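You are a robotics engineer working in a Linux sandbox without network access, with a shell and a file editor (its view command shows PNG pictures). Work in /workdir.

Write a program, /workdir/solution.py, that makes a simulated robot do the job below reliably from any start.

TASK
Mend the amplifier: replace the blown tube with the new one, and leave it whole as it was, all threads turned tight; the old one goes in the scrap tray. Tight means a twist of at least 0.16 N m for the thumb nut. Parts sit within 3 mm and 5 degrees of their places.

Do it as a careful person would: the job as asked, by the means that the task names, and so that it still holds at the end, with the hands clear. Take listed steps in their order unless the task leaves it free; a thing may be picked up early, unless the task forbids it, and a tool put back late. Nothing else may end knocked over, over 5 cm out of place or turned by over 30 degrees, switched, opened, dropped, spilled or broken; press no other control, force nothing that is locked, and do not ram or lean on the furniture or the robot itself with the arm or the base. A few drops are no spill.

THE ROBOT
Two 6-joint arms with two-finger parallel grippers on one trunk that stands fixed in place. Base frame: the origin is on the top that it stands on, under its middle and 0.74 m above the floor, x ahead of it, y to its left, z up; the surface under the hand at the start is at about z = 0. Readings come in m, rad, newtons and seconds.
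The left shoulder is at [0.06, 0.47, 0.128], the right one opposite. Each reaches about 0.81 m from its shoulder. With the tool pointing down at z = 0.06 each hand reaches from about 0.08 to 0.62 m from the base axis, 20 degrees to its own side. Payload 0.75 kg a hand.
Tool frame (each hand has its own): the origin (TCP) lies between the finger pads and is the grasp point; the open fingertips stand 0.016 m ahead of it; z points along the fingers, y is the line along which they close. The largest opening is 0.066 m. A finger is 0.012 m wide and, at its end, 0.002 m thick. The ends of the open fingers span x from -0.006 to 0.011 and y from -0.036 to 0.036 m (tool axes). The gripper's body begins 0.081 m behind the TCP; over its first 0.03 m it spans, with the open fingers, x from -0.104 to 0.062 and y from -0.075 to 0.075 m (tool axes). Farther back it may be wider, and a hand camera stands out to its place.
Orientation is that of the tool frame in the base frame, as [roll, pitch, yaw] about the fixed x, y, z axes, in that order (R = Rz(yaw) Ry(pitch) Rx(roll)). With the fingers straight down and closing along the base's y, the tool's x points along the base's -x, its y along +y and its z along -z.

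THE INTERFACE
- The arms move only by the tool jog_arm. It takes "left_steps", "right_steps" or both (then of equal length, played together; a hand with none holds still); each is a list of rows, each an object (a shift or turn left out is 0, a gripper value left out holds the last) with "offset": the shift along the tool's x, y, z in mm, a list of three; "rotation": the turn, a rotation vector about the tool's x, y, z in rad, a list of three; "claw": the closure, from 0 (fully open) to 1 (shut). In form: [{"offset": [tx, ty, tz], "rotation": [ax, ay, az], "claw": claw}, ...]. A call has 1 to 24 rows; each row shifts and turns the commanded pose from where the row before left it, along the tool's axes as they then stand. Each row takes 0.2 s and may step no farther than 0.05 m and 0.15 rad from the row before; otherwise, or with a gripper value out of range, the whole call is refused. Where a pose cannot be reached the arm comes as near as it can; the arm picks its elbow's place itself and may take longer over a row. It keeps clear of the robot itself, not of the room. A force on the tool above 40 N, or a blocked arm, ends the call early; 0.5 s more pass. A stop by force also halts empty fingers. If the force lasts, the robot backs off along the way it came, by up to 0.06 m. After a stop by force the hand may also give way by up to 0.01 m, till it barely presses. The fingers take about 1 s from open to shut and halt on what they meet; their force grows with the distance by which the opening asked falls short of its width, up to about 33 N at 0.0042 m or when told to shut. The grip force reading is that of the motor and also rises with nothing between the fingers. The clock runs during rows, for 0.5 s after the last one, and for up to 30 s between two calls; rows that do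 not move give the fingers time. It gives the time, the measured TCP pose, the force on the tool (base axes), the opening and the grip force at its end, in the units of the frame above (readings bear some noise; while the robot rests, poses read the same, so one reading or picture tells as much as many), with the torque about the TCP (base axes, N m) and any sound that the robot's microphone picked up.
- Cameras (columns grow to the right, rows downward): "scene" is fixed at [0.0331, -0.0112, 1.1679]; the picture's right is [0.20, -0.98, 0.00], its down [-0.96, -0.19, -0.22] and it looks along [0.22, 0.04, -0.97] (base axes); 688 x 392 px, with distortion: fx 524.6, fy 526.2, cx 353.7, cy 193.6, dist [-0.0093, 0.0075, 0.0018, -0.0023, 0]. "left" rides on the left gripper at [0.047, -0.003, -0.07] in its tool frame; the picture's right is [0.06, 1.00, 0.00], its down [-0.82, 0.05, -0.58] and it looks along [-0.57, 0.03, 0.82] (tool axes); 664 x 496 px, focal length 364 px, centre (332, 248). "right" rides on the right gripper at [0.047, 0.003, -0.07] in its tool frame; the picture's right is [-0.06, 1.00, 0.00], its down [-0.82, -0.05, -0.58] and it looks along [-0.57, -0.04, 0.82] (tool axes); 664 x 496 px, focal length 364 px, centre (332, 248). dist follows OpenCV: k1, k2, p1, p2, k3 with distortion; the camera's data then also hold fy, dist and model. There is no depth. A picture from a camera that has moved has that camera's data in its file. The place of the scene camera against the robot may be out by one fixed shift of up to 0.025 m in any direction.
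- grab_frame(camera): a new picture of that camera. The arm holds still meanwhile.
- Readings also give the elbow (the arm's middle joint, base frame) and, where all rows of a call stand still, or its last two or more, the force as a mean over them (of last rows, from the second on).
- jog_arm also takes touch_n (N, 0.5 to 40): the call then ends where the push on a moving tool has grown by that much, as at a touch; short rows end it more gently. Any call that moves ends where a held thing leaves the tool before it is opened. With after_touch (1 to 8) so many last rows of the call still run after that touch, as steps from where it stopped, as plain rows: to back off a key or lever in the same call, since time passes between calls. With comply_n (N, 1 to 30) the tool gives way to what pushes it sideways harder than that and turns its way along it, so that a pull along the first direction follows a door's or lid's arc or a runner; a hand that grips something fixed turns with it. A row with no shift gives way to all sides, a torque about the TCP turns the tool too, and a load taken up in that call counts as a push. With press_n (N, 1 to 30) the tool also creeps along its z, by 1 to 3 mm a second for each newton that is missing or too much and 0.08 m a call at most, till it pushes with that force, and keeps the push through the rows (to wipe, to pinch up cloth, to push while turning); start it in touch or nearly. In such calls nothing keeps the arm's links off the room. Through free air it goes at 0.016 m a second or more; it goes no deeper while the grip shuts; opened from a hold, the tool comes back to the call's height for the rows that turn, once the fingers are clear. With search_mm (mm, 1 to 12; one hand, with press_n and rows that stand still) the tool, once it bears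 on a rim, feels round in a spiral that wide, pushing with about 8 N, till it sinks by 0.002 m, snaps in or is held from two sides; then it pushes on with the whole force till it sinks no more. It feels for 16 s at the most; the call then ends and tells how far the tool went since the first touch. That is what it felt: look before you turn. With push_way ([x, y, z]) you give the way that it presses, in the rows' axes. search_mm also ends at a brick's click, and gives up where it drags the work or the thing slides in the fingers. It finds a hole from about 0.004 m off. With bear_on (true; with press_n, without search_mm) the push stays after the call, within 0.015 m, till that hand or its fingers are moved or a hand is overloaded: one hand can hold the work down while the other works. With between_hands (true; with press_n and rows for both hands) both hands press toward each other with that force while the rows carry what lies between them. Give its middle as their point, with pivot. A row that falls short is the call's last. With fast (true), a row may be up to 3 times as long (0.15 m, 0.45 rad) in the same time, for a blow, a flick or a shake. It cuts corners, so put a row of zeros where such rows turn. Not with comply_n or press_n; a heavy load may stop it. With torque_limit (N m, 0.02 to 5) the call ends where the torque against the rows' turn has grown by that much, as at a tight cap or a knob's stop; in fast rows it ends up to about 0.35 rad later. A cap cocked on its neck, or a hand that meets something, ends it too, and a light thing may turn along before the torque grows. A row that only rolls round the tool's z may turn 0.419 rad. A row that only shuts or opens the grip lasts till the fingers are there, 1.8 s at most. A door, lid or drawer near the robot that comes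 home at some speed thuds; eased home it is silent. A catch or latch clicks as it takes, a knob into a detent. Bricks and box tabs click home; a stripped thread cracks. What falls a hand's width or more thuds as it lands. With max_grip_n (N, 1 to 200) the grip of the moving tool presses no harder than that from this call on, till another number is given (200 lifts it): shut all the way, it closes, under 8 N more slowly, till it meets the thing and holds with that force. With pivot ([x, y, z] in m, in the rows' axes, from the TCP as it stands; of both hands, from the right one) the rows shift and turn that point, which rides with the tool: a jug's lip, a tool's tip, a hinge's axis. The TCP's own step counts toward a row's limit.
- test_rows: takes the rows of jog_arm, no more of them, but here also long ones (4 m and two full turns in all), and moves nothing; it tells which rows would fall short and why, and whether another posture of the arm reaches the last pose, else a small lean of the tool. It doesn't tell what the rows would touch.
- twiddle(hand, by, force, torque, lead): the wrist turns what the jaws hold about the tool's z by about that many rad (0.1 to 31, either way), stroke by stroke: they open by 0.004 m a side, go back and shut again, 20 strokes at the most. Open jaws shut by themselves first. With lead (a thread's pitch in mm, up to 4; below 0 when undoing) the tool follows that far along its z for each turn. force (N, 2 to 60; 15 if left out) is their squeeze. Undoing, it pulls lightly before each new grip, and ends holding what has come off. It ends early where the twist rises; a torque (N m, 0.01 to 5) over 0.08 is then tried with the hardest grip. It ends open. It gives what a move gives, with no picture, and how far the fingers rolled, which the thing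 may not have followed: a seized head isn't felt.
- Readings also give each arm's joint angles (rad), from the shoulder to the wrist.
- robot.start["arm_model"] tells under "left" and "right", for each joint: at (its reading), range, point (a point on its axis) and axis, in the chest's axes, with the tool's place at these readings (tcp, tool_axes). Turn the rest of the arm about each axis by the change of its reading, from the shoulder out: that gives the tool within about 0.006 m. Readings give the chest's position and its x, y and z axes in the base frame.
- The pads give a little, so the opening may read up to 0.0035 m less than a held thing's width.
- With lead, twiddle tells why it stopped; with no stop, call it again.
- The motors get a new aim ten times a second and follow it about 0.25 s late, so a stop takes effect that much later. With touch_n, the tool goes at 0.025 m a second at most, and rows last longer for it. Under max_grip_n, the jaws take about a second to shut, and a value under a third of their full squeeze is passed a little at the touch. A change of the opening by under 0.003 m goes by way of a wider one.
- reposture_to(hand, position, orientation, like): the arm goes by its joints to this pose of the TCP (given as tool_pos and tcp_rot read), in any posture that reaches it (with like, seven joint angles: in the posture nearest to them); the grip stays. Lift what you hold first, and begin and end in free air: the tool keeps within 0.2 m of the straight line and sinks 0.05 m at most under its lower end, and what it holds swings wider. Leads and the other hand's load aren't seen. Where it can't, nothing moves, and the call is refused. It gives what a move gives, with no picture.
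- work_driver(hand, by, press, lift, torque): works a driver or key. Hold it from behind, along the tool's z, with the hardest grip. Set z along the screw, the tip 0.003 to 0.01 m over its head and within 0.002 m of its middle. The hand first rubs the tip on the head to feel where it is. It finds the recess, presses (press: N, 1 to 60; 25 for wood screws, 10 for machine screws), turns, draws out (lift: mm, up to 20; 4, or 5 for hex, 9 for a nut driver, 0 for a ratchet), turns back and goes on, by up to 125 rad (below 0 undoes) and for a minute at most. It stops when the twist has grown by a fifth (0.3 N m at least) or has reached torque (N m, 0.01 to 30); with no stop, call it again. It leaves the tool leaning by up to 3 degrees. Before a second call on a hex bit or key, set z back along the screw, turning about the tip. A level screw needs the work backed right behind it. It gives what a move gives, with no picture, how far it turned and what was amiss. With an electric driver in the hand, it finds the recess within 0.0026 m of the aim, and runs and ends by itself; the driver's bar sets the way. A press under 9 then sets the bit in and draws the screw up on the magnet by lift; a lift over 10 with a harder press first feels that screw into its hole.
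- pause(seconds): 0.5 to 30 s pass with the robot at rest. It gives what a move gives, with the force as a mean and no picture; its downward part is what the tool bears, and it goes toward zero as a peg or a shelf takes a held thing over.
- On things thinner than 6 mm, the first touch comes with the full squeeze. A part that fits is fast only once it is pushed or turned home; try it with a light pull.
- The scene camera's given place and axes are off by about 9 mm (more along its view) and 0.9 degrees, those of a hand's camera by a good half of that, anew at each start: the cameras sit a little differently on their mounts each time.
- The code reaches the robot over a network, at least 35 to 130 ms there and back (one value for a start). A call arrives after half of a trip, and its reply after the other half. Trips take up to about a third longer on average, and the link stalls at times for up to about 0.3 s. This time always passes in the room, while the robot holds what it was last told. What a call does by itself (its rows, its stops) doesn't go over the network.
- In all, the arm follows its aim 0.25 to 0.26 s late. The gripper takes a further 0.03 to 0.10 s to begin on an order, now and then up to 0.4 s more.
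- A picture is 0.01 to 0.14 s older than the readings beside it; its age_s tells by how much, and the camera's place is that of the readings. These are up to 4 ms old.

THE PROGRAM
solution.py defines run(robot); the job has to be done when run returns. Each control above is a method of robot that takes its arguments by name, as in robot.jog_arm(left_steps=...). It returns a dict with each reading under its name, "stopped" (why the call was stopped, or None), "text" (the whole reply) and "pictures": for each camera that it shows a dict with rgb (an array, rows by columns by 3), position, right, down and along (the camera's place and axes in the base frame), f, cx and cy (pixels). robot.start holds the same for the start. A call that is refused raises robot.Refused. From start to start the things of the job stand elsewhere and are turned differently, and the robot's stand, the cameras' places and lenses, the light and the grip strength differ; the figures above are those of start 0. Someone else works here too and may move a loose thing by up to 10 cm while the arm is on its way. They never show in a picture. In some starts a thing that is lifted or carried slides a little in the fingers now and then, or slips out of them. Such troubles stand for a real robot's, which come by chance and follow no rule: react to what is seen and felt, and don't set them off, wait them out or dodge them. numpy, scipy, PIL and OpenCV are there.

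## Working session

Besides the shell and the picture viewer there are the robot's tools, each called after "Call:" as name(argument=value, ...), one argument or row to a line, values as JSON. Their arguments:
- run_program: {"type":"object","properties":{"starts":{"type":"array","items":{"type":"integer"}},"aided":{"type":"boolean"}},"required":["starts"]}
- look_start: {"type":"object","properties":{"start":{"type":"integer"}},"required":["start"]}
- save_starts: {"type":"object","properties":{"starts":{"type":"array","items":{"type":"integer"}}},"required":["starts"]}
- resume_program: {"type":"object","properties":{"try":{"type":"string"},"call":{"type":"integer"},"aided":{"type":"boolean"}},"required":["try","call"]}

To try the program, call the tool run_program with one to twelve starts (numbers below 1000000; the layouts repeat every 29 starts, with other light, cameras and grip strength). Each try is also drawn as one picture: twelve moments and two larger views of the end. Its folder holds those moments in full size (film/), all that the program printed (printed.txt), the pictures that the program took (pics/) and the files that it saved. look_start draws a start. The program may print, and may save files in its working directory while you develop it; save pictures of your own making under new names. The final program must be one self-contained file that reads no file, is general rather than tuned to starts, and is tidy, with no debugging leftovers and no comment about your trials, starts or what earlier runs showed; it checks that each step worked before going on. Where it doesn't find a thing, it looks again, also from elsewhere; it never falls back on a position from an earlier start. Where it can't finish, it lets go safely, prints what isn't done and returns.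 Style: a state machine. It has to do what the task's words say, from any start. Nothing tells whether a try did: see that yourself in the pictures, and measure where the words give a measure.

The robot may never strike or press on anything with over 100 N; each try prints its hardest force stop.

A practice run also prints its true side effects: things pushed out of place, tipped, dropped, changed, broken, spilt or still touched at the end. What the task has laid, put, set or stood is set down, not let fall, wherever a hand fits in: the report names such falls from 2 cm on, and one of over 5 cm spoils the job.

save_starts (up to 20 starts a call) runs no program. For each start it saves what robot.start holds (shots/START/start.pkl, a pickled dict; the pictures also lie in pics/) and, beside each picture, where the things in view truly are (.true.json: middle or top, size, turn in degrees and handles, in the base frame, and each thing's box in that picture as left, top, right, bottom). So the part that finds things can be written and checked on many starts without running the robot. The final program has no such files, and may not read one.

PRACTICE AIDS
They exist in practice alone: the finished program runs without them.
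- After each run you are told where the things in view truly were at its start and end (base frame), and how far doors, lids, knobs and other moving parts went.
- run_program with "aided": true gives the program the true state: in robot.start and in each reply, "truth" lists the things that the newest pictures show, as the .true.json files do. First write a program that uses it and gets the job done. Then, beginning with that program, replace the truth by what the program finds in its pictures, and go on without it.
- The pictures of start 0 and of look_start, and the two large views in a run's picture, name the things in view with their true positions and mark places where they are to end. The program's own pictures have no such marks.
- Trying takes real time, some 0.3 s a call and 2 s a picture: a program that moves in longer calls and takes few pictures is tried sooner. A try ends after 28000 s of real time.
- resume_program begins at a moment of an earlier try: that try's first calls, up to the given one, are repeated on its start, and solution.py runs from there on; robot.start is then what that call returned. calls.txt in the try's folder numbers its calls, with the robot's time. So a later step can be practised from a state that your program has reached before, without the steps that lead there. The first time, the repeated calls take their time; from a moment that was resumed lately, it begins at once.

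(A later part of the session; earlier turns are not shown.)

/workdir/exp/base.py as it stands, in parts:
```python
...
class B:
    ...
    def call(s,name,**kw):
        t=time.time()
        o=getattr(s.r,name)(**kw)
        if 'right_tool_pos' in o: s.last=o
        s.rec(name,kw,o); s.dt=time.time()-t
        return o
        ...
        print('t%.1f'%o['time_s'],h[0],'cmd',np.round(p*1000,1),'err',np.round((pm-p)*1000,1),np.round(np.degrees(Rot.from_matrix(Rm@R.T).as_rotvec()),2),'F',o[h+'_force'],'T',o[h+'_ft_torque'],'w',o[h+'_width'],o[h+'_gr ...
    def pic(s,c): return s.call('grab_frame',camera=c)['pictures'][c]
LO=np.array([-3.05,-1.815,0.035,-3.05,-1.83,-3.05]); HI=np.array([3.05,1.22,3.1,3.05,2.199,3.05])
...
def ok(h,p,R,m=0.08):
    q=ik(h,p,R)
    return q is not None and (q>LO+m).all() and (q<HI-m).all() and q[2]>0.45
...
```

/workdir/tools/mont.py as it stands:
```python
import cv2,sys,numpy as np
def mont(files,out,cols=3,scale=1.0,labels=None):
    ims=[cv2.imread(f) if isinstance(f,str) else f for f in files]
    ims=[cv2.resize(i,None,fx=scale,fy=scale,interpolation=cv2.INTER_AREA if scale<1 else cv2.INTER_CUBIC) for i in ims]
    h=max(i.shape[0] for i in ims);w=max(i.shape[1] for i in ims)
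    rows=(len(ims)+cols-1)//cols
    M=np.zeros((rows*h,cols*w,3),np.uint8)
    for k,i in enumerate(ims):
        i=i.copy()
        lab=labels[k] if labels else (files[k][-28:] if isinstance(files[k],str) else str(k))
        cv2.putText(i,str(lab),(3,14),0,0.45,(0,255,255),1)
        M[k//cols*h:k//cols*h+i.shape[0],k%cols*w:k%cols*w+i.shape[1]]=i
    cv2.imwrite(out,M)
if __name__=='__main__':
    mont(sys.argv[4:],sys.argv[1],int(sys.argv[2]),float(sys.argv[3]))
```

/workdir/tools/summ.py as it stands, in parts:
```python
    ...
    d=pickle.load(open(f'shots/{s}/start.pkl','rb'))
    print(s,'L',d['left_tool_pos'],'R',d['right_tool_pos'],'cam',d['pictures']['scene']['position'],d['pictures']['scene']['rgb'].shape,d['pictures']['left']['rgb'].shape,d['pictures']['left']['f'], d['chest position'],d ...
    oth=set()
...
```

Call:
run_program(
  starts=[1,33,37],
  aided=true,
)

```text
start 1: the program ran to its end; ended at 97 s after 85 calls; force stops 0; side effects: none; picture: runs/004_start1/film.png
truly, at the start (base frame, m): tube cage middle [0.247, -0.08, 0.123], turned -90.0 degrees; rectifier tube middle [0.247, -0.136, 0.102], turned -90.0 degrees; new tube middle [0.081, 0.067, 0.043], turned 156.0 degrees; thumb nut middle [0.247, 0.046, 0.068], turned -90.0 degrees; thumb nut middle [0.247, -0.206, 0.068], turned -90.0 degrees; blown tube middle [0.247, -0.08, 0.102], turned -90.0 degrees; scrap tray inside top [0.342, 0.155, 0.004], turned -90.0 degrees; tuner washer middle [0.288, 0.505, 0.016], turned 90.0 degrees; tube amplifier middle [0.281, -0.08, 0.062], turned -90.0 degrees; tuner nut middle [0.326, 0.505, 0.012], turned 90.0 degrees; tuner washer middle [0.288, 0.545, 0.016], turned 90.0 degrees; tuner nut middle [0.326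, 0.545, 0.012], turned 90.0 degrees; peg board middle [0.307, 0.565, 0.01], turned -90.0 degrees; amplifier leaflet middle [0.526, -0.144, 0.133], turned -100.0 degrees; bass neck middle [0.417, 0.566, 0.016], turned -90.0 degrees; bass tuner middle [0.315, 0.687, 0.027], turned -90.0 degrees
truly, at the end (base frame, m): tube cage middle [0.247, -0.08, 0.123], turned -90.0 degrees; rectifier tube middle [0.247, -0.136, 0.102], turned -90.0 degrees; new tube middle [0.081, 0.067, 0.043], turned 156.0 degrees; thumb nut middle [0.247, 0.046, 0.068], turned -90.0 degrees; thumb nut middle [0.247, -0.206, 0.068], turned -90.0 degrees; blown tube middle [0.247, -0.08, 0.102], turned -90.0 degrees; scrap tray inside top [0.342, 0.155, 0.004], turned -90.0 degrees; tuner washer middle [0.288, 0.505, 0.016], turned 90.0 degrees; tuner nut middle [0.326, 0.505, 0.012], turned 90.0 degrees; tuner washer middle [0.288, 0.545, 0.016], turned 90.0 degrees; tuner nut middle [0.326, 0.545, 0.012], turned 90.0 degrees; peg board middle [0.307, 0.565, 0.01], turned -90.0 degrees; bass neck middle [0.417, 0.566, 0.016], turned -90.0 degrees; scrap tray middle [0.342, 0.155, 0.016], turned -90.0 degrees; silver pole piece middle [0.285, -0.666, 0.017], turned 90.0 degrees; gold pole piece middle [0.249, -0.666, 0.017], turned 90.0 degrees
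 [ 0.09 -0.44  0.43] F [-0.7, -1.4, -3.1] T [0.07, -0.14, -0.01] w 0.0658 0.0  (3.1s)
t57.9 r cmd [ 300. -400.  300.] err [ 0.4 -1.8 -4.2] [0.32 0.52 0.38] F [0.2, -0.8, -1.4] T [0.0, -0.12, 0.01] w 0.0658 0.1  (3.1s)
t61.2 l cmd [229.4  -8.3 257.8] err [ 2.5  2.5 -7.9] [ 1.39 -0.53 -0.4 ] F [-2.0, 5.3, -2.3] T [0.08, 0.05, -0.01] w 0.0659 0.1  (3.8s)
t63.1 l cmd [351.3  50.4 306.6] err [ 0.4  1.9 -5. ] [ 1.19 -0.27  0.19] F [-1.7, 1.4, -0.9] T [0.05, -0.03, 0.0] w 0.0659 0.1  (2.1s)
t64.6 l cmd [272.   82.9 296.6] err [ -0.1  -3.5 -11.6] [ 1.6   0.25 -0.09] F [3.7, -4.8, 2.4] T [0.03, 0.09, -0.01] w 0.0659 0.1  (1.3s)
t66.2 l cmd [237.1  20.2 295.4] err [-1.3 -1.1 -4.3] [ 0.75 -0.57 -0.08] F [-2.9, 7.3, -4.3] T [-0.11, 0.0, -0.02] w 0.0659 0.0  (1.5s)
t70.6 l cmd [278.6  73.2 309.1] err [  0.8  -4.  -12. ] [ 2.09  0.24 -0.1 ] F [0.1, 0.3, -2.5] T [-0.1, 0.0, -0.01] w 0.0659 0.1  (4.2s)
t72.2 l cmd [305.1  86.2 256. ] err [  1.1  -4.4 -12.2] [1.87 0.34 0.04] F [3.8, -6.7, 2.6] T [0.05, 0.09, 0.01] w 0.0659 0.0  (1.7s)
t73.8 l cmd [226.3  64.9 305.1] err [-0.3 -0.6 -5.7] [ 1.08 -0.31 -0.08] F [-2.4, 5.1, -3.9] T [-0.11, 0.0, -0.03] w 0.0659 0.1  (1.5s)
t75.9 l cmd [248.   64.5 291.2] err [-1.3 -1.1 -3.2] [ 0.91 -0.38 -0.03] F [-1.0, 2.9, -1.2] T [0.05, -0.04, 0.03] w 0.0659 0.0  (2.0s)
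t77.9 l cmd [219.8  -5.6 301.9] err [-0.7  0.7 -7. ] [ 1.12 -0.14  0.11] F [-1.1, 6.9, -3.6] T [0.07, 0.04, 0.05] w 0.0659 0.0  (1.9s)
t79.8 l cmd [273.2  34.8 247.2] err [ 1.4 -0.5 -2.9] [ 0.53 -0.62 -0.  ] F [-1.6, 4.7, -0.6] T [-0.03, -0.07, 0.0] w 0.0659 0.1  (1.7s)
t83.4 l cmd [250. 250. 280.] err [ 2.9 -3.3 -2.4] [ 0.7  -0.16 -0.55] F [2.4, -3.2, 1.0] T [-0.01, -0.11, 0.02] w 0.0659 0.2  (3.5s)
t86.5 l cmd [120. 200. 220.] err [ 2.3  0.8 -0.4] [ 0.27 -0.54  0.28] F [0.3, -1.0, 1.7] T [0.09, 0.05, 0.04] w 0.0659 0.0  (3.7s)
t87.7 l cmd [120. 200. 220.] err [ 2.4  0.3 -1.2] [ 0.27 -0.54 -0.01] F [0.2, -2.0, 1.0] T [0.1, 0.05, 0.06] w 0.033 0.0  (1.1s)
t89.1 l cmd [120. 200. 220.] err [ 2.3  0.5 -1.4] [ 0.27 -0.54 -0.01] F [0.5, 0.2, 0.8] T [-0.02, 0.04, -0.03] w 0.0 25.5  (1.3s)
t90.8 l cmd [120. 200. 220.] err [ 2.3  0.5 -1.6] [ 0.39 -0.64  0.04] F [0.7, 0.2, 1.1] T [0.0, 0.01, -0.02] w 0.0658 0.1  (1.4s)
t94.0 l cmd [250. 250. 280.] err [ 0.2  0.9 -4. ] [ 0.6  -0.45 -0.67] F [-1.8, 1.5, -2.1] T [-0.06, -0.08, -0.02] w 0.0658 0.0  (3.0s)
t97.1 l cmd [300. 400. 300.] err [ 1.6 -1.3 -6.6] [ 0.38  0.57 -0.61] F [0.3, -0.9, -1.6] T [-0.08, -0.03, -0.01] w 0.0658 0.0  (3.0s)

start 33: the program ran to its end; ended at 98 s after 85 calls; force stops 0; side effects: none; picture: runs/004_start33/film.png
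truly, at the start (base frame, m): tube cage middle [0.247, -0.08, 0.123], turned -90.0 degrees; new tube middle [0.091, 0.033, 0.016], turned -6.0 degrees; thumb nut middle [0.247, 0.046, 0.068], turned -90.0 degrees; thumb nut middle [0.247, -0.206, 0.068], turned -90.0 degrees; scrap tray inside top [0.342, 0.155, 0.004], turned -90.0 degrees; tube amplifier middle [0.281, -0.08, 0.062], turned -90.0 degrees; scrap tray middle [0.342, 0.155, 0.016], turned -90.0 degrees; tube rest middle [0.11, 0.133, 0.01], turned -96.0 degrees; amplifier leaflet middle [0.53, -0.051, 0.133], turned -88.0 degrees
truly, at the end (base frame, m): tube cage middle [0.247, -0.08, 0.123], turned -90.0 degrees; new tube middle [0.091, 0.033, 0.016], turned -6.0 degrees; thumb nut middle [0.247, 0.046, 0.068], turned -90.0 degrees; thumb nut middle [0.247, -0.206, 0.068], turned -90.0 degrees; scrap tray inside top [0.342, 0.155, 0.004], turned -90.0 degrees; tuner washer middle [0.288, 0.505, 0.016], turned 90.0 degrees; tuner nut middle [0.326, 0.505, 0.012], turned 90.0 degrees; tuner washer middle [0.288, 0.545, 0.016], turned 90.0 degrees; tuner nut middle [0.326, 0.545, 0.012], turned 90.0 degrees; peg board middle [0.307, 0.565, 0.01], turned -90.0 degrees; bass neck middle [0.417, 0.566, 0.016], turned -90.0 degrees; scrap tray middle [0.342, 0.155, 0.016], turned -90.0 degrees; bass neck leaflet middle [0.591, 0.56, 0.133], turned -90.0 degrees; bass tuner middle [0.315, 0.687, 0.027], turned -90.0 degrees; tube amplifier middle [0.281, -0.08, 0.062], turned -90.0 degrees; tube rest middle [0.11, 0.133, 0.01], turned -96.0 degrees
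t55.9 r cmd [ 250. -250.  280.] err [-2.1 -2.3 -2.8] [ 0.06 -0.73  0.03] F [-1.2, -2.2, -3.0] T [0.03, -0.11, -0.01] w 0.0655 0.0  (3.0s)
t59.0 r cmd [ 300. -400.  300.] err [ 0.3 -0.9 -5.4] [0.43 0.23 0.38] F [0.5, -0.1, -0.6] T [0.02, -0.09, 0.0] w 0.0655 0.0  (3.7s)
t62.4 l cmd [229.4  -8.3 257.8] err [-0.3  2.3  1.3] [ 0.26 -0.07 -0.51] F [-1.8, 4.2, -2.2] T [0.05, 0.07, -0.03] w 0.066 0.1  (3.5s)
t64.4 l cmd [351.3  50.4 306.6] err [2.5 3.  0.8] [-0.28  0.02  0.54] F [-6.1, 4.4, -4.1] T [-0.06, -0.1, 0.08] w 0.066 0.1  (2.0s)
t65.8 l cmd [272.   82.9 296.6] err [ 1.1 -2.2 -4. ] [0.3  0.86 0.08] F [3.2, -4.3, 2.2] T [0.09, 0.08, -0.08] w 0.066 0.1  (1.5s)
t67.6 l cmd [237.1  20.2 295.4] err [ 0.5 -0.1  1.1] [-0.26 -0.07  0.1 ] F [-2.2, 3.9, -2.2] T [-0.02, 0.04, 0.0] w 0.066 0.0  (1.9s)
t72.0 l cmd [278.6  73.2 309.1] err [ 1.4 -3.4 -6.7] [0.81 0.31 0.06] F [4.0, -7.0, 4.3] T [0.06, 0.01, 0.02] w 0.066 0.0  (4.3s)
t73.7 l cmd [305.1  86.2 256. ] err [ 1.  -2.8 -6.4] [0.68 0.57 0.03] F [4.7, -6.2, 3.6] T [0.08, 0.08, 0.0] w 0.066 0.0  (1.6s)
t75.3 l cmd [226.3  64.9 305.1] err [-0.7 -0.5 -4.8] [0.18 0.09 0.1 ] F [-1.5, 2.4, -3.5] T [-0.05, 0.02, 0.02] w 0.066 0.0  (1.7s)
t77.3 l cmd [248.   64.5 291.2] err [-1.5 -0.2  0.3] [ 0.02 -0.3   0.01] F [0.9, -0.9, 0.7] T [0.02, -0.06, 0.05] w 0.066 0.0  (1.9s)
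t79.4 l cmd [219.8  -5.6 301.9] err [-2.1  1.3  1.3] [ 0.43  0.08 -0.01] F [-0.5, 7.7, -3.6] T [0.09, 0.11, 0.02] w 0.066 0.1  (2.0s)
t81.2 l cmd [273.2  34.8 247.2] err [0.8 1.  2.6] [-0.03 -0.46  0.4 ] F [-2.8, 5.3, -3.4] T [-0.1, -0.1, 0.04] w 0.066 0.0  (1.7s)
t84.8 l cmd [250. 250. 280.] err [ 0.9 -2.  -0.9] [-0.22 -0.11 -0.26] F [3.1, -3.1, 2.1] T [-0.07, -0.09, 0.0] w 0.066 0.0  (3.4s)
t88.0 l cmd [120. 200. 220.] err [0.9 0.7 2. ] [-0.53 -0.25  0.42] F [-0.1, -1.2, 1.3] T [0.1, 0.08, 0.04] w 0.066 0.1  (3.8s)
t89.2 l cmd [120. 200. 220.] err [0.9 1.  1.6] [-0.3  -0.33  0.22] F [-0.1, -2.2, 1.6] T [0.11, 0.07, 0.08] w 0.033 0.0  (1.1s)
t90.4 l cmd [120. 200. 220.] err [0.8 1.2 1.1] [-0.23 -0.44  0.07] F [0.0, -1.5, 1.7] T [0.06, 0.04, 0.05] w 0.0 25.9  (1.1s)
t92.1 l cmd [120. 200. 220.] err [0.6 0.7 0.8] [-0.39 -0.46  0.  ] F [0.0, -0.4, -0.3] T [-0.12, 0.08, -0.05] w 0.066 0.1  (1.5s)
t95.3 l cmd [250. 250. 280.] err [-0.7  1.2 -0.8] [-0.15 -0.33 -0.38] F [-2.0, 2.4, -1.8] T [-0.05, -0.09, 0.01] w 0.066 0.0  (3.0s)
t98.5 l cmd [300. 400. 300.] err [-0.3  1.6 -5.4] [-0.49  0.69 -0.6 ] F [-0.4, 0.8, -2.0] T [-0.02, -0.09, 0.02] w 0.066 0.0  (3.1s)

start 37: the program ran to its end; ended at 102 s after 85 calls; force stops 0; side effects: none; picture: runs/004_start37/film.png
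truly, at the start (base frame, m): tube cage middle [0.247, -0.08, 0.123], turned -90.0 degrees; rectifier tube middle [0.247, -0.136, 0.102], turned -90.0 degrees; new tube middle [0.178, 0.004, 0.039], turned -54.0 degrees; thumb nut middle [0.247, 0.046, 0.068], turned -90.0 degrees; thumb nut middle [0.247, -0.206, 0.068], turned -90.0 degrees; blown tube middle [0.247, -0.08, 0.102], turned -90.0 degrees; scrap tray inside top [0.342, 0.155, 0.004], turned -90.0 degrees; tube amplifier middle [0.281, -0.08, 0.062], turned -90.0 degrees; tuner washer middle [0.288, 0.505, 0.016], turned 90.0 degrees; tuner nut middle [0.326, 0.505, 0.012], turned 90.0 degrees; tuner washer middle [0.288, 0.545, 0.016], turned 90.0 degrees; tuner nut middle [0.326, 0.545, 0.012], turned 90.0 degrees; peg board middle [0.307, 0.565, 0.01], turned -90.0 degrees; amplifier leaflet middle [0.531, -0.137, 0.133], turned -83.0 degrees; bass neck middle [0.417, 0.566, 0.016], turned -90.0 degrees; bass neck leaflet middle [0.59, 0.56, 0.133], turned -90.0 degrees
truly, at the end (base frame, m): tube cage middle [0.247, -0.08, 0.123], turned -90.0 degrees; rectifier tube middle [0.247, -0.136, 0.102], turned -90.0 degrees; new tube middle [0.178, 0.004, 0.039], turned -54.0 degrees; thumb nut middle [0.247, 0.046, 0.068], turned -90.0 degrees; thumb nut middle [0.247, -0.206, 0.068], turned -90.0 degrees; blown tube middle [0.247, -0.08, 0.102], turned -90.0 degrees; scrap tray inside top [0.342, 0.155, 0.004], turned -90.0 degrees; peg board middle [0.307, 0.565, 0.01], turned -90.0 degrees; bass neck middle [0.417, 0.566, 0.016], turned -90.0 degrees; scrap tray middle [0.342, 0.155, 0.016], turned -90.0 degrees; bass neck leaflet middle [0.59, 0.56, 0.133], turned -90.0 degrees; silver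 pole piece middle [0.285, -0.666, 0.017], turned 90.0 degrees; gold pole piece middle [0.249, -0.666, 0.017], turned 90.0 degrees; amplifier leaflet middle [0.531, -0.137, 0.133], turned -83.0 degrees; tube amplifier middle [0.281, -0.08, 0.062], turned -90.0 degrees; pole holder middle [0.267, -0.73, 0.007], turned -90.0 degrees
6 -0.16  0.15] F [-1.3, -2.2, -3.0] T [0.05, -0.09, -0.01] w 0.0655 0.2  (3.0s)
t61.0 r cmd [ 300. -400.  300.] err [-0.1 -0.2 -5.2] [0.26 0.63 0.38] F [-0.2, 0.1, -2.3] T [0.02, -0.11, 0.0] w 0.0655 0.0  (3.3s)
t64.5 l cmd [229.4  -8.3 257.8] err [-0.4  1.6 -6.3] [ 1.23 -0.21 -0.26] F [-2.3, 3.9, -1.5] T [0.07, 0.05, -0.03] w 0.0661 0.1  (3.9s)
t66.4 l cmd [351.3  50.4 306.6] err [ 2.4  0.7 -2.3] [ 0.98 -0.37  0.39] F [-5.5, 5.3, -2.7] T [-0.03, -0.07, 0.07] w 0.0661 0.1  (1.7s)
t68.0 l cmd [272.   82.9 296.6] err [ 1.5 -2.  -9.3] [ 1.72  0.67 -0.04] F [3.6, -3.7, 2.2] T [0.1, 0.11, -0.01] w 0.0661 0.0  (1.4s)
t69.7 l cmd [237.1  20.2 295.4] err [-2.  -2.1 -4.2] [ 0.85 -0.28 -0.03] F [-2.1, 6.0, -4.0] T [-0.1, -0.01, -0.01] w 0.0661 0.0  (1.6s)
t74.2 l cmd [278.6  73.2 309.1] err [  1.4  -5.9 -11.7] [ 1.66  0.1  -0.04] F [2.9, -5.5, 2.0] T [-0.1, -0.09, 0.02] w 0.0661 0.1  (4.2s)
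t76.0 l cmd [305.1  86.2 256. ] err [  0.5  -4.6 -12.3] [ 1.48  0.49 -0.08] F [3.6, -5.9, 2.5] T [0.05, 0.1, 0.02] w 0.0661 0.0  (1.7s)
t77.8 l cmd [226.3  64.9 305.1] err [-1.6  0.5 -7.4] [ 1.15 -0.46 -0.1 ] F [-1.9, 3.1, -2.1] T [-0.07, 0.04, -0.05] w 0.0661 0.2  (1.7s)
t79.9 l cmd [248.   64.5 291.2] err [-0.6  0.4 -3. ] [ 1.16 -0.34 -0.  ] F [-1.7, 3.9, -1.0] T [0.13, 0.01, 0.02] w 0.0661 0.0  (1.9s)
t82.0 l cmd [219.8  -5.6 301.9] err [-1.2  1.  -4.6] [ 1.12 -0.25  0.11] F [-0.7, 5.5, -2.9] T [0.11, 0.07, 0.1] w 0.0661 0.1  (2.0s)
t84.0 l cmd [273.2  34.8 247.2] err [ 2.1 -0.5 -2.4] [ 0.57 -0.85  0.4 ] F [-1.8, 4.1, -1.5] T [-0.09, -0.06, -0.01] w 0.0661 0.0  (1.8s)
t87.7 l cmd [250. 250. 280.] err [ 2.3 -2.9 -3. ] [ 0.59 -0.17 -0.55] F [1.8, -2.7, 0.8] T [-0.13, -0.05, 0.01] w 0.0661 0.0  (3.4s)
t90.9 l cmd [120. 200. 220.] err [1.5 1.7 0.2] [ 0.51 -0.39  0.39] F [0.2, -1.0, 1.5] T [0.11, 0.05, 0.09] w 0.0661 0.0  (3.8s)
t92.1 l cmd [120. 200. 220.] err [ 1.8  1.4 -0.6] [ 0.53 -0.5  -0.01] F [-0.5, -0.9, 2.4] T [0.05, 0.02, -0.02] w 0.0331 0.0  (1.2s)
t93.5 l cmd [120. 200. 220.] err [ 1.6  0.7 -0.8] [ 0.42 -0.52 -0.23] F [0.3, -0.2, 0.6] T [-0.08, 0.03, -0.04] w 0.0 24.0  (1.1s)
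t95.2 l cmd [120. 200. 220.] err [ 1.4  0.4 -0.9] [ 0.28 -0.66 -0.35] F [-0.1, -0.4, 1.4] T [0.07, -0.02, 0.05] w 0.0661 0.1  (1.5s)
t98.5 l cmd [250. 250. 280.] err [ 0.3  1.9 -3.3] [ 0.55 -0.46 -0.38] F [-1.2, 2.2, -2.4] T [-0.07, -0.12, 0.0] w 0.0661 0.0  (3.0s)
t101.8 l cmd [300. 400. 300.] err [ 1.8 -0.2 -5.4] [ 0.38  0.69 -0.61] F [0.7, -0.2, -1.9] T [-0.04, -0.08, 0.03] w 0.0661 0.2  (3.8s)
```

```bash
cd /workdir; python3 tools/mont.py view/a.png 3 1 $(ls runs/004_start1/pics/*_right.png | sed -n '3p;12p;24p') $(ls runs/004_start33/pics/*_right.png | sed -n '6p;16p;25p') $(ls runs/004_start37/pics/*_right.png | sed -n '9p;21p;26p')
```

```text
(no output)
```

View /workdir/view/a.png

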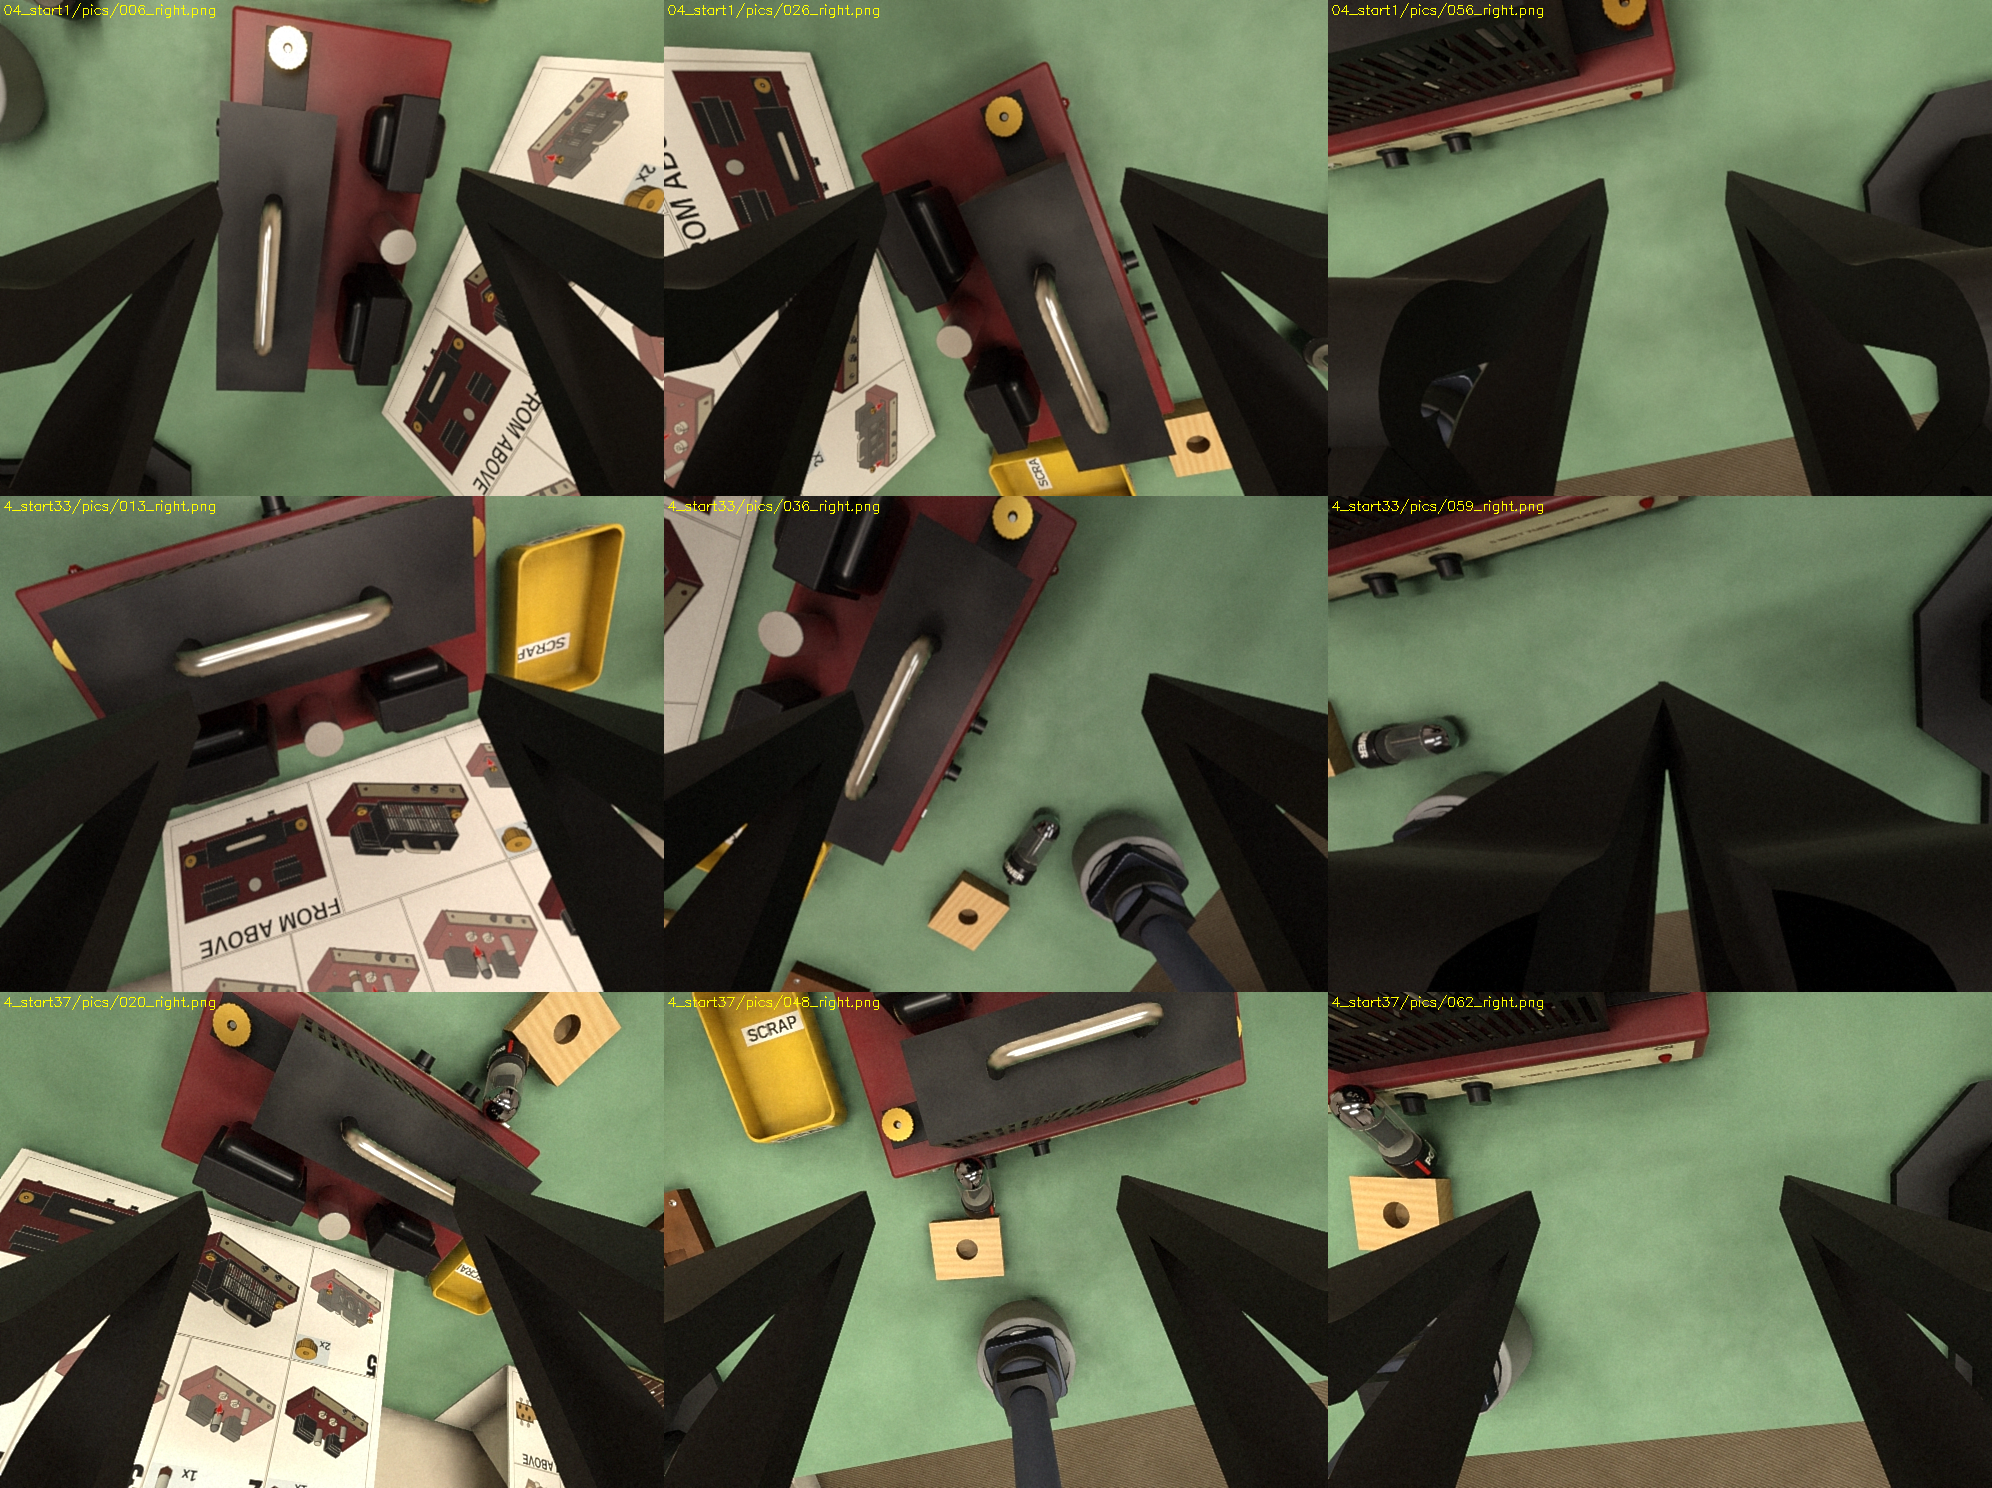

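```bash
cd /workdir; cat > tools/vis.py <<'E'
import numpy as np, cv2, math, pickle
from scipy.spatial import ConvexHull
from scipy.spatial.transform import Rotation as Rot
def rv(v): return Rot.from_rotvec(v).as_matrix()
def frame(R=np.eye(3),p=(0,0,0)):
    T=np.eye(4); T[:3,:3]=R; T[:3,3]=p; return T
def app(T,X): return np.asarray(X)@T[:3,:3].T+T[:3,3]
inv=np.linalg.inv
def unit(v): return v/np.linalg.norm(v,axis=-1,keepdims=True)
class Solid:
    def __init__(s,pts,colour,radius=0.0,name=''):
        s.pts=np.array(pts,float); s.colour=colour; s.radius=radius; s.name=name
        h=ConvexHull(s.pts); eq=h.equations
        E=[];F=[]
        for f,(tri,nb) in enumerate(zip(h.simplices,h.neighbors)):
            for k in range(3):
                if nb[k]>f and eq[f,:3]@eq[nb[k],:3]<0.99999:
                    E.append([tri[k-1],tri[k-2]]);F.append([f,nb[k]])
        s.edges=np.array(E); s.sides=eq[np.array(F)]
        s.planes=np.unique(eq.round(7),axis=0)
    def outline(s,eye,gap):
        fr=s.sides[...,:3]@eye+s.sides[...,3]>0
        e=s.edges[fr[:,0]!=fr[:,1]]
        a,b=s.pts[e[:,0]],s.pts[e[:,1]]
        n=unit(np.cross(a-eye,b-eye)); n*=-np.sign(n@(s.pts.mean(0)-eye))[:,None]
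        cnt=np.maximum(1,np.round(np.linalg.norm(unit(a-eye)-unit(b-eye),axis=1)/gap)).astype(int)
        i=np.repeat(np.arange(len(e)),cnt)
        t=(np.arange(len(i))-np.repeat(np.cumsum(cnt)-cnt,cnt)+0.5)/cnt[i]
        return a[i]+(b-a)[i]*t[:,None]+n[i]*s.radius,n[i],e[i],t
    def hit(s,eye,X,grow=0.0,reach=1.0):
        den=(X-eye)@s.planes[:,:3].T
        num=s.radius+grow-s.planes[:,:3]@eye-s.planes[:,3]
        t=num/np.where(abs(den)<1e-12,1e-12,den)
        t0=np.where(den<0,t,0).max(1).clip(0); t1=np.where(den>=0,t,reach).min(1).clip(None,reach)
        return t0<t1
def boxpts(x0,x1,y0,y1,z0,z1,r=0):
    return np.array([[x,y,z] for x in(x0+r,x1-r) for y in(y0+r,y1-r) for z in(z0+r,z1-r)])
def lathe(x,y,prof,n=24):
    a=np.arange(n)*2*np.pi/n; k=1/np.cos(np.pi/n)
    return np.vstack([np.c_[x+r*k*np.cos(a),y+r*k*np.sin(a),np.full(n,z)] for r,z in prof])
def ramp(x,a,b): return np.clip((x-a)/(b-a),0,1)
class Pic:
    def __init__(s,d):
        s.rgb=d['rgb']; s.f=d['f']; s.c=np.array([d['cx'],d['cy']])-0.5
        s.T=frame(Rot.from_matrix(np.c_[d['right'],d['down'],d['along']]).as_matrix(),d['position'])
        s.img=cv2.GaussianBlur(s.rgb.astype(np.float32),(0,0),0.8)
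        r,g,b=np.moveaxis(s.img+6,2,0)
        rg=np.log(r/g); gb=np.log(g/b); v=s.img.max(2)
        green=ramp(-rg,0.08,0.18)*ramp(v,25,45)
        red=ramp(rg,0.3,0.55)*ramp(gb,0.45,0.25)
        yellow=ramp(gb,0.4,0.7)*ramp(rg,-0.1,0)*ramp(rg,0.65,0.5)
        rest=np.clip(1-green-red-yellow,0,1)
        s.maps=dict(green=green,red=red,yellow=yellow,dark=rest*ramp(v,125,95),light=rest*ramp(v,95,125))
        s.maps['brass']=np.maximum(yellow,ramp(s.img[...,0],200,230))
    def proj(s,Xc): return Xc[...,:2]/Xc[...,2:]*s.f+s.c
def sample(m,uv): return cv2.remap(m,uv[...,0].astype(np.float32),uv[...,1].astype(np.float32),cv2.INTER_LINEAR,borderMode=cv2.BORDER_REPLICATE)
def edges(pic,T,solids,mask=None,gap=7):
    eye=T[:3,3]; out=[]
    for k,s in enumerate(solids):
        if s.colour is None: continue
        X,n,e,t=s.outline(eye,gap/pic.f)
        Xc=app(inv(T),X); ok=Xc[:,2]>0.01
        uv=pic.proj(Xc); ok&=(uv>4).all(1)&(uv<np.array(pic.rgb.shape[1::-1])-5).all(1)
        if mask is not None and ok.any(): ok&=sample(mask,uv[None])[0]<0.5
        px=(Xc[:,2]/pic.f)[:,None]
        for o in solids:
            if o is s: continue
            near=eye+(X-eye)*0.985
            ok&=~o.hit(eye,near-n*px*3)&~o.hit(eye,near+n*px*3)
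            if o.colour==s.colour or o.colour is None: ok&=~o.hit(eye,X+n*px*3,reach=9)
        out.append((X[ok],n[ok],np.full(ok.sum(),k),e[ok],t[ok]))
    return [np.concatenate(a) for a in zip(*out)]
def match(pic,T,solids,X,n,k,reach):
    Xc=app(inv(T),X); uv=pic.proj(Xc); d=unit((n@T[:3,:3])[:,:2])
    w=4; st=np.arange(-reach-w,reach+w+1.0)
    P=uv[:,None]+d[:,None]*st[None,:,None]
    tang=d[:,None,::-1]*[1,-1]
    col=np.array([s.colour for s in solids])[k]
    m=np.zeros(P.shape[:2],np.float32)
    for c in set(col): m[col==c]=sample(pic.maps[c],P[col==c])
    ker=np.r_[np.ones(w),0,-np.ones(w)].astype(np.float32)/w
    sc=cv2.filter2D(m,-1,ker[None])[:,w:-w]
    j=(sc-0.25*abs(st[w:-w])/reach).argmax(1); q=sc[np.arange(len(j)),j]
    off=st[j+w]
    fine=np.arange(-3,3.01,0.5)
    for _ in range(2):
        Q=uv[:,None]+d[:,None]*(off[:,None]+fine)[...,None]
        c=sum(sample(pic.img,Q+tang*a) for a in(-1.5,0,1.5))/3
        a,b=c[:,:2].mean(1),c[:,-2:].mean(1); dd=((a-b)**2).sum(1)+1e-6
        fr=(((c-b[:,None])*(a-b)[:,None]).sum(2)/dd[:,None]).clip(0,1)
        off=off+(fr.mean(1)-0.5)*6.5
    good=(q>0.45)&(dd>15**2)
    return uv+d*off[:,None],d,good
def solve(pic,T,T0,X,uv,d,scale,sig=(0.1,0.03)):
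    for _ in range(4):
        Xc=app(inv(T),X); r=((pic.proj(Xc)-uv)*d).sum(1)
        g=np.c_[d,-(d*Xc[:,:2]).sum(1)/Xc[:,2]]*pic.f/Xc[:,2:]
        J=np.c_[np.cross(g,Xc),-g]
        w=1/(1+(r/scale)**2)**2/scale**2*0.2
        D=inv(T0)@T; e=np.r_[Rot.from_matrix(D[:3,:3]).as_rotvec(),D[:3,3]]
        L=np.diag(1/np.repeat(sig,3)**2)
        H=J.T@(J*w[:,None])+L
        x=-np.linalg.solve(H,J.T@(w*r)+L@e)
        T=T@frame(rv(x[:3]),x[3:])
    return T,r,H
def fit(pic,T0,solids,mask=None,plan=(40,30,20,12,8,5,3,3),sig=(0.1,0.03)):
    T=T0
    for reach in plan:
        X,n,k,e,t=edges(pic,T,solids,mask)
        uv,d,g=match(pic,T,solids,X,n,k,reach)
        T,r,H=solve(pic,T,T0,X[g],uv[g],d[g],max(1.0,reach/2.5),sig)
    return T,dict(X=X,n=n,k=k,e=e,t=t,uv=uv,d=d,g=g,r=r,H=H,score=(abs(r)<1.5).sum()/len(X))
def draw(pic,T,solids,info=None,mask=None,z=1):
    im=cv2.resize(pic.rgb[...,::-1],None,fx=z,fy=z,interpolation=cv2.INTER_CUBIC)
    im=(255*(im/255.)**0.7).astype(np.uint8)
    X=edges(pic,T,solids,mask,gap=4)[0]
    for u in pic.proj(app(inv(T),X)): cv2.circle(im,tuple(np.round((u+.5)*z-.5).astype(int)),1,(255,255,0),-1)
    if info:
        for u in info['uv'][info['g']]: cv2.circle(im,tuple(np.round((u+.5)*z-.5).astype(int)),1,(255,0,255),-1)
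    return im
def load(run):
    L=pickle.load(open(run+'/log.pkl','rb')); out=[]; last=None
    for name,kw,o,cmd in L:
        if 'right_tool_pos' in o: last=o
        if name=='grab_frame': out.append((kw['camera'],Pic(o['pictures'][kw['camera']]),last,o.get('truth'),cmd))
    return L,out
E
cat > tools/t1.py <<'E'
import sys; sys.path.insert(0,'tools')
from vis import *; from mont import mont
P=dict(x0=-40,x1=120,y=150,z0=8,z1=58,r=4,cx=29,cy=94,cz=156,fx=16,nr=12.3,nz0=66,
 ax0=75,ax1=110,ay0=-115,ay1=-40,az=120,bx0=75,bx1=105,by0=45,by1=105,bz=108,kx=95,ky=0,kr=14,kz=115)
def pts(P):
    p={k:v/1000 for k,v in P.items()}; g=type('o',(),p)
    return [('chassis','red',boxpts(g.x0,g.x1,-g.y,g.y,g.z0,g.z1,g.r),g.r),
     ('cage','dark',boxpts(-g.cx,g.cx,-g.cy,g.cy,.058,g.cz),0),
     ('flange','dark',boxpts(-g.fx,g.fx,-.14,.14,.058,.060),0),
     ('nut','brass',lathe(0,.126,[(g.nr,g.nz0),(g.nr,.075)]),0),
     ('nut','brass',lathe(0,-.126,[(g.nr,g.nz0),(g.nr,.075)]),0),
     ('ta','dark',boxpts(g.ax0,g.ax1,g.ay0,g.ay1,.058,g.az),0),
     ('tb','dark',boxpts(g.bx0,g.bx1,g.by0,g.by1,.058,g.bz),0),
     ('cap','light',lathe(g.kx,g.ky,[(g.kr,g.kz-.0003),(g.kr,g.kz)]),0),
     ('handle',None,boxpts(-.006,.006,-.052,.052,.156,.189),0),
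     ('panel',None,boxpts(-.0405,-.04,-.142,.142,.012,.05),0),
     ]
def model(P): return [Solid(p,c,r,n) for n,c,p,r in pts(P)]
def fmask(h):
    m=np.zeros((496,664),np.float32)
    L=np.array([[0,235],[215,170],[235,210],[150,496],[0,496]]);Rr=np.array([[664,195],[450,155],[435,205],[550,496],[664,496]])
    cv2.fillPoly(m,[L,Rr],1)
    return m if h=='right' else m[:,::-1].copy()
if __name__=='__main__':
    L,V=load('runs/004_start1'); A=frame(p=[.247,-.08,0]); M=model(P); ims=[]
    for h,pic,o,tr,_ in V[:22:4]:
        T0=inv(A)@pic.T
        T,info=fit(pic,T0,M,fmask(h))
        D=T@inv(T0); print(info['score'],np.degrees(Rot.from_matrix(D[:3,:3]).as_rotvec()).round(2),((T-T0)[:3,3]*1000).round(1))
        ims.append(draw(pic,T,M,info,fmask(h)))
    mont(ims,'view/a.png',3)
E
time python3 tools/t1.py
```

```text
0.47928994082840237 [ 0.14  1.38 -1.26] [ 10.2 -13.9   6.1]
0.49572649572649574 [ 0.35 -0.78 -0.12] [ -0.1 -15.9   4.8]
0.5097087378640777 [-0.91  0.04 -0.73] [ 2.6 -6.   4.9]
0.6374269005847953 [-1.26 -4.61 -0.67] [-8.7 -9.   7.7]
0.5621301775147929 [-0.51 -0.11 -1.43] [ 3.  -8.   6.1]
0.5838926174496645 [ 1.44  0.88 -1.13] [  7.8 -17.1   5.6]
real	0m2.101s
user	0m1.604s
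sys	0m0.602s
```

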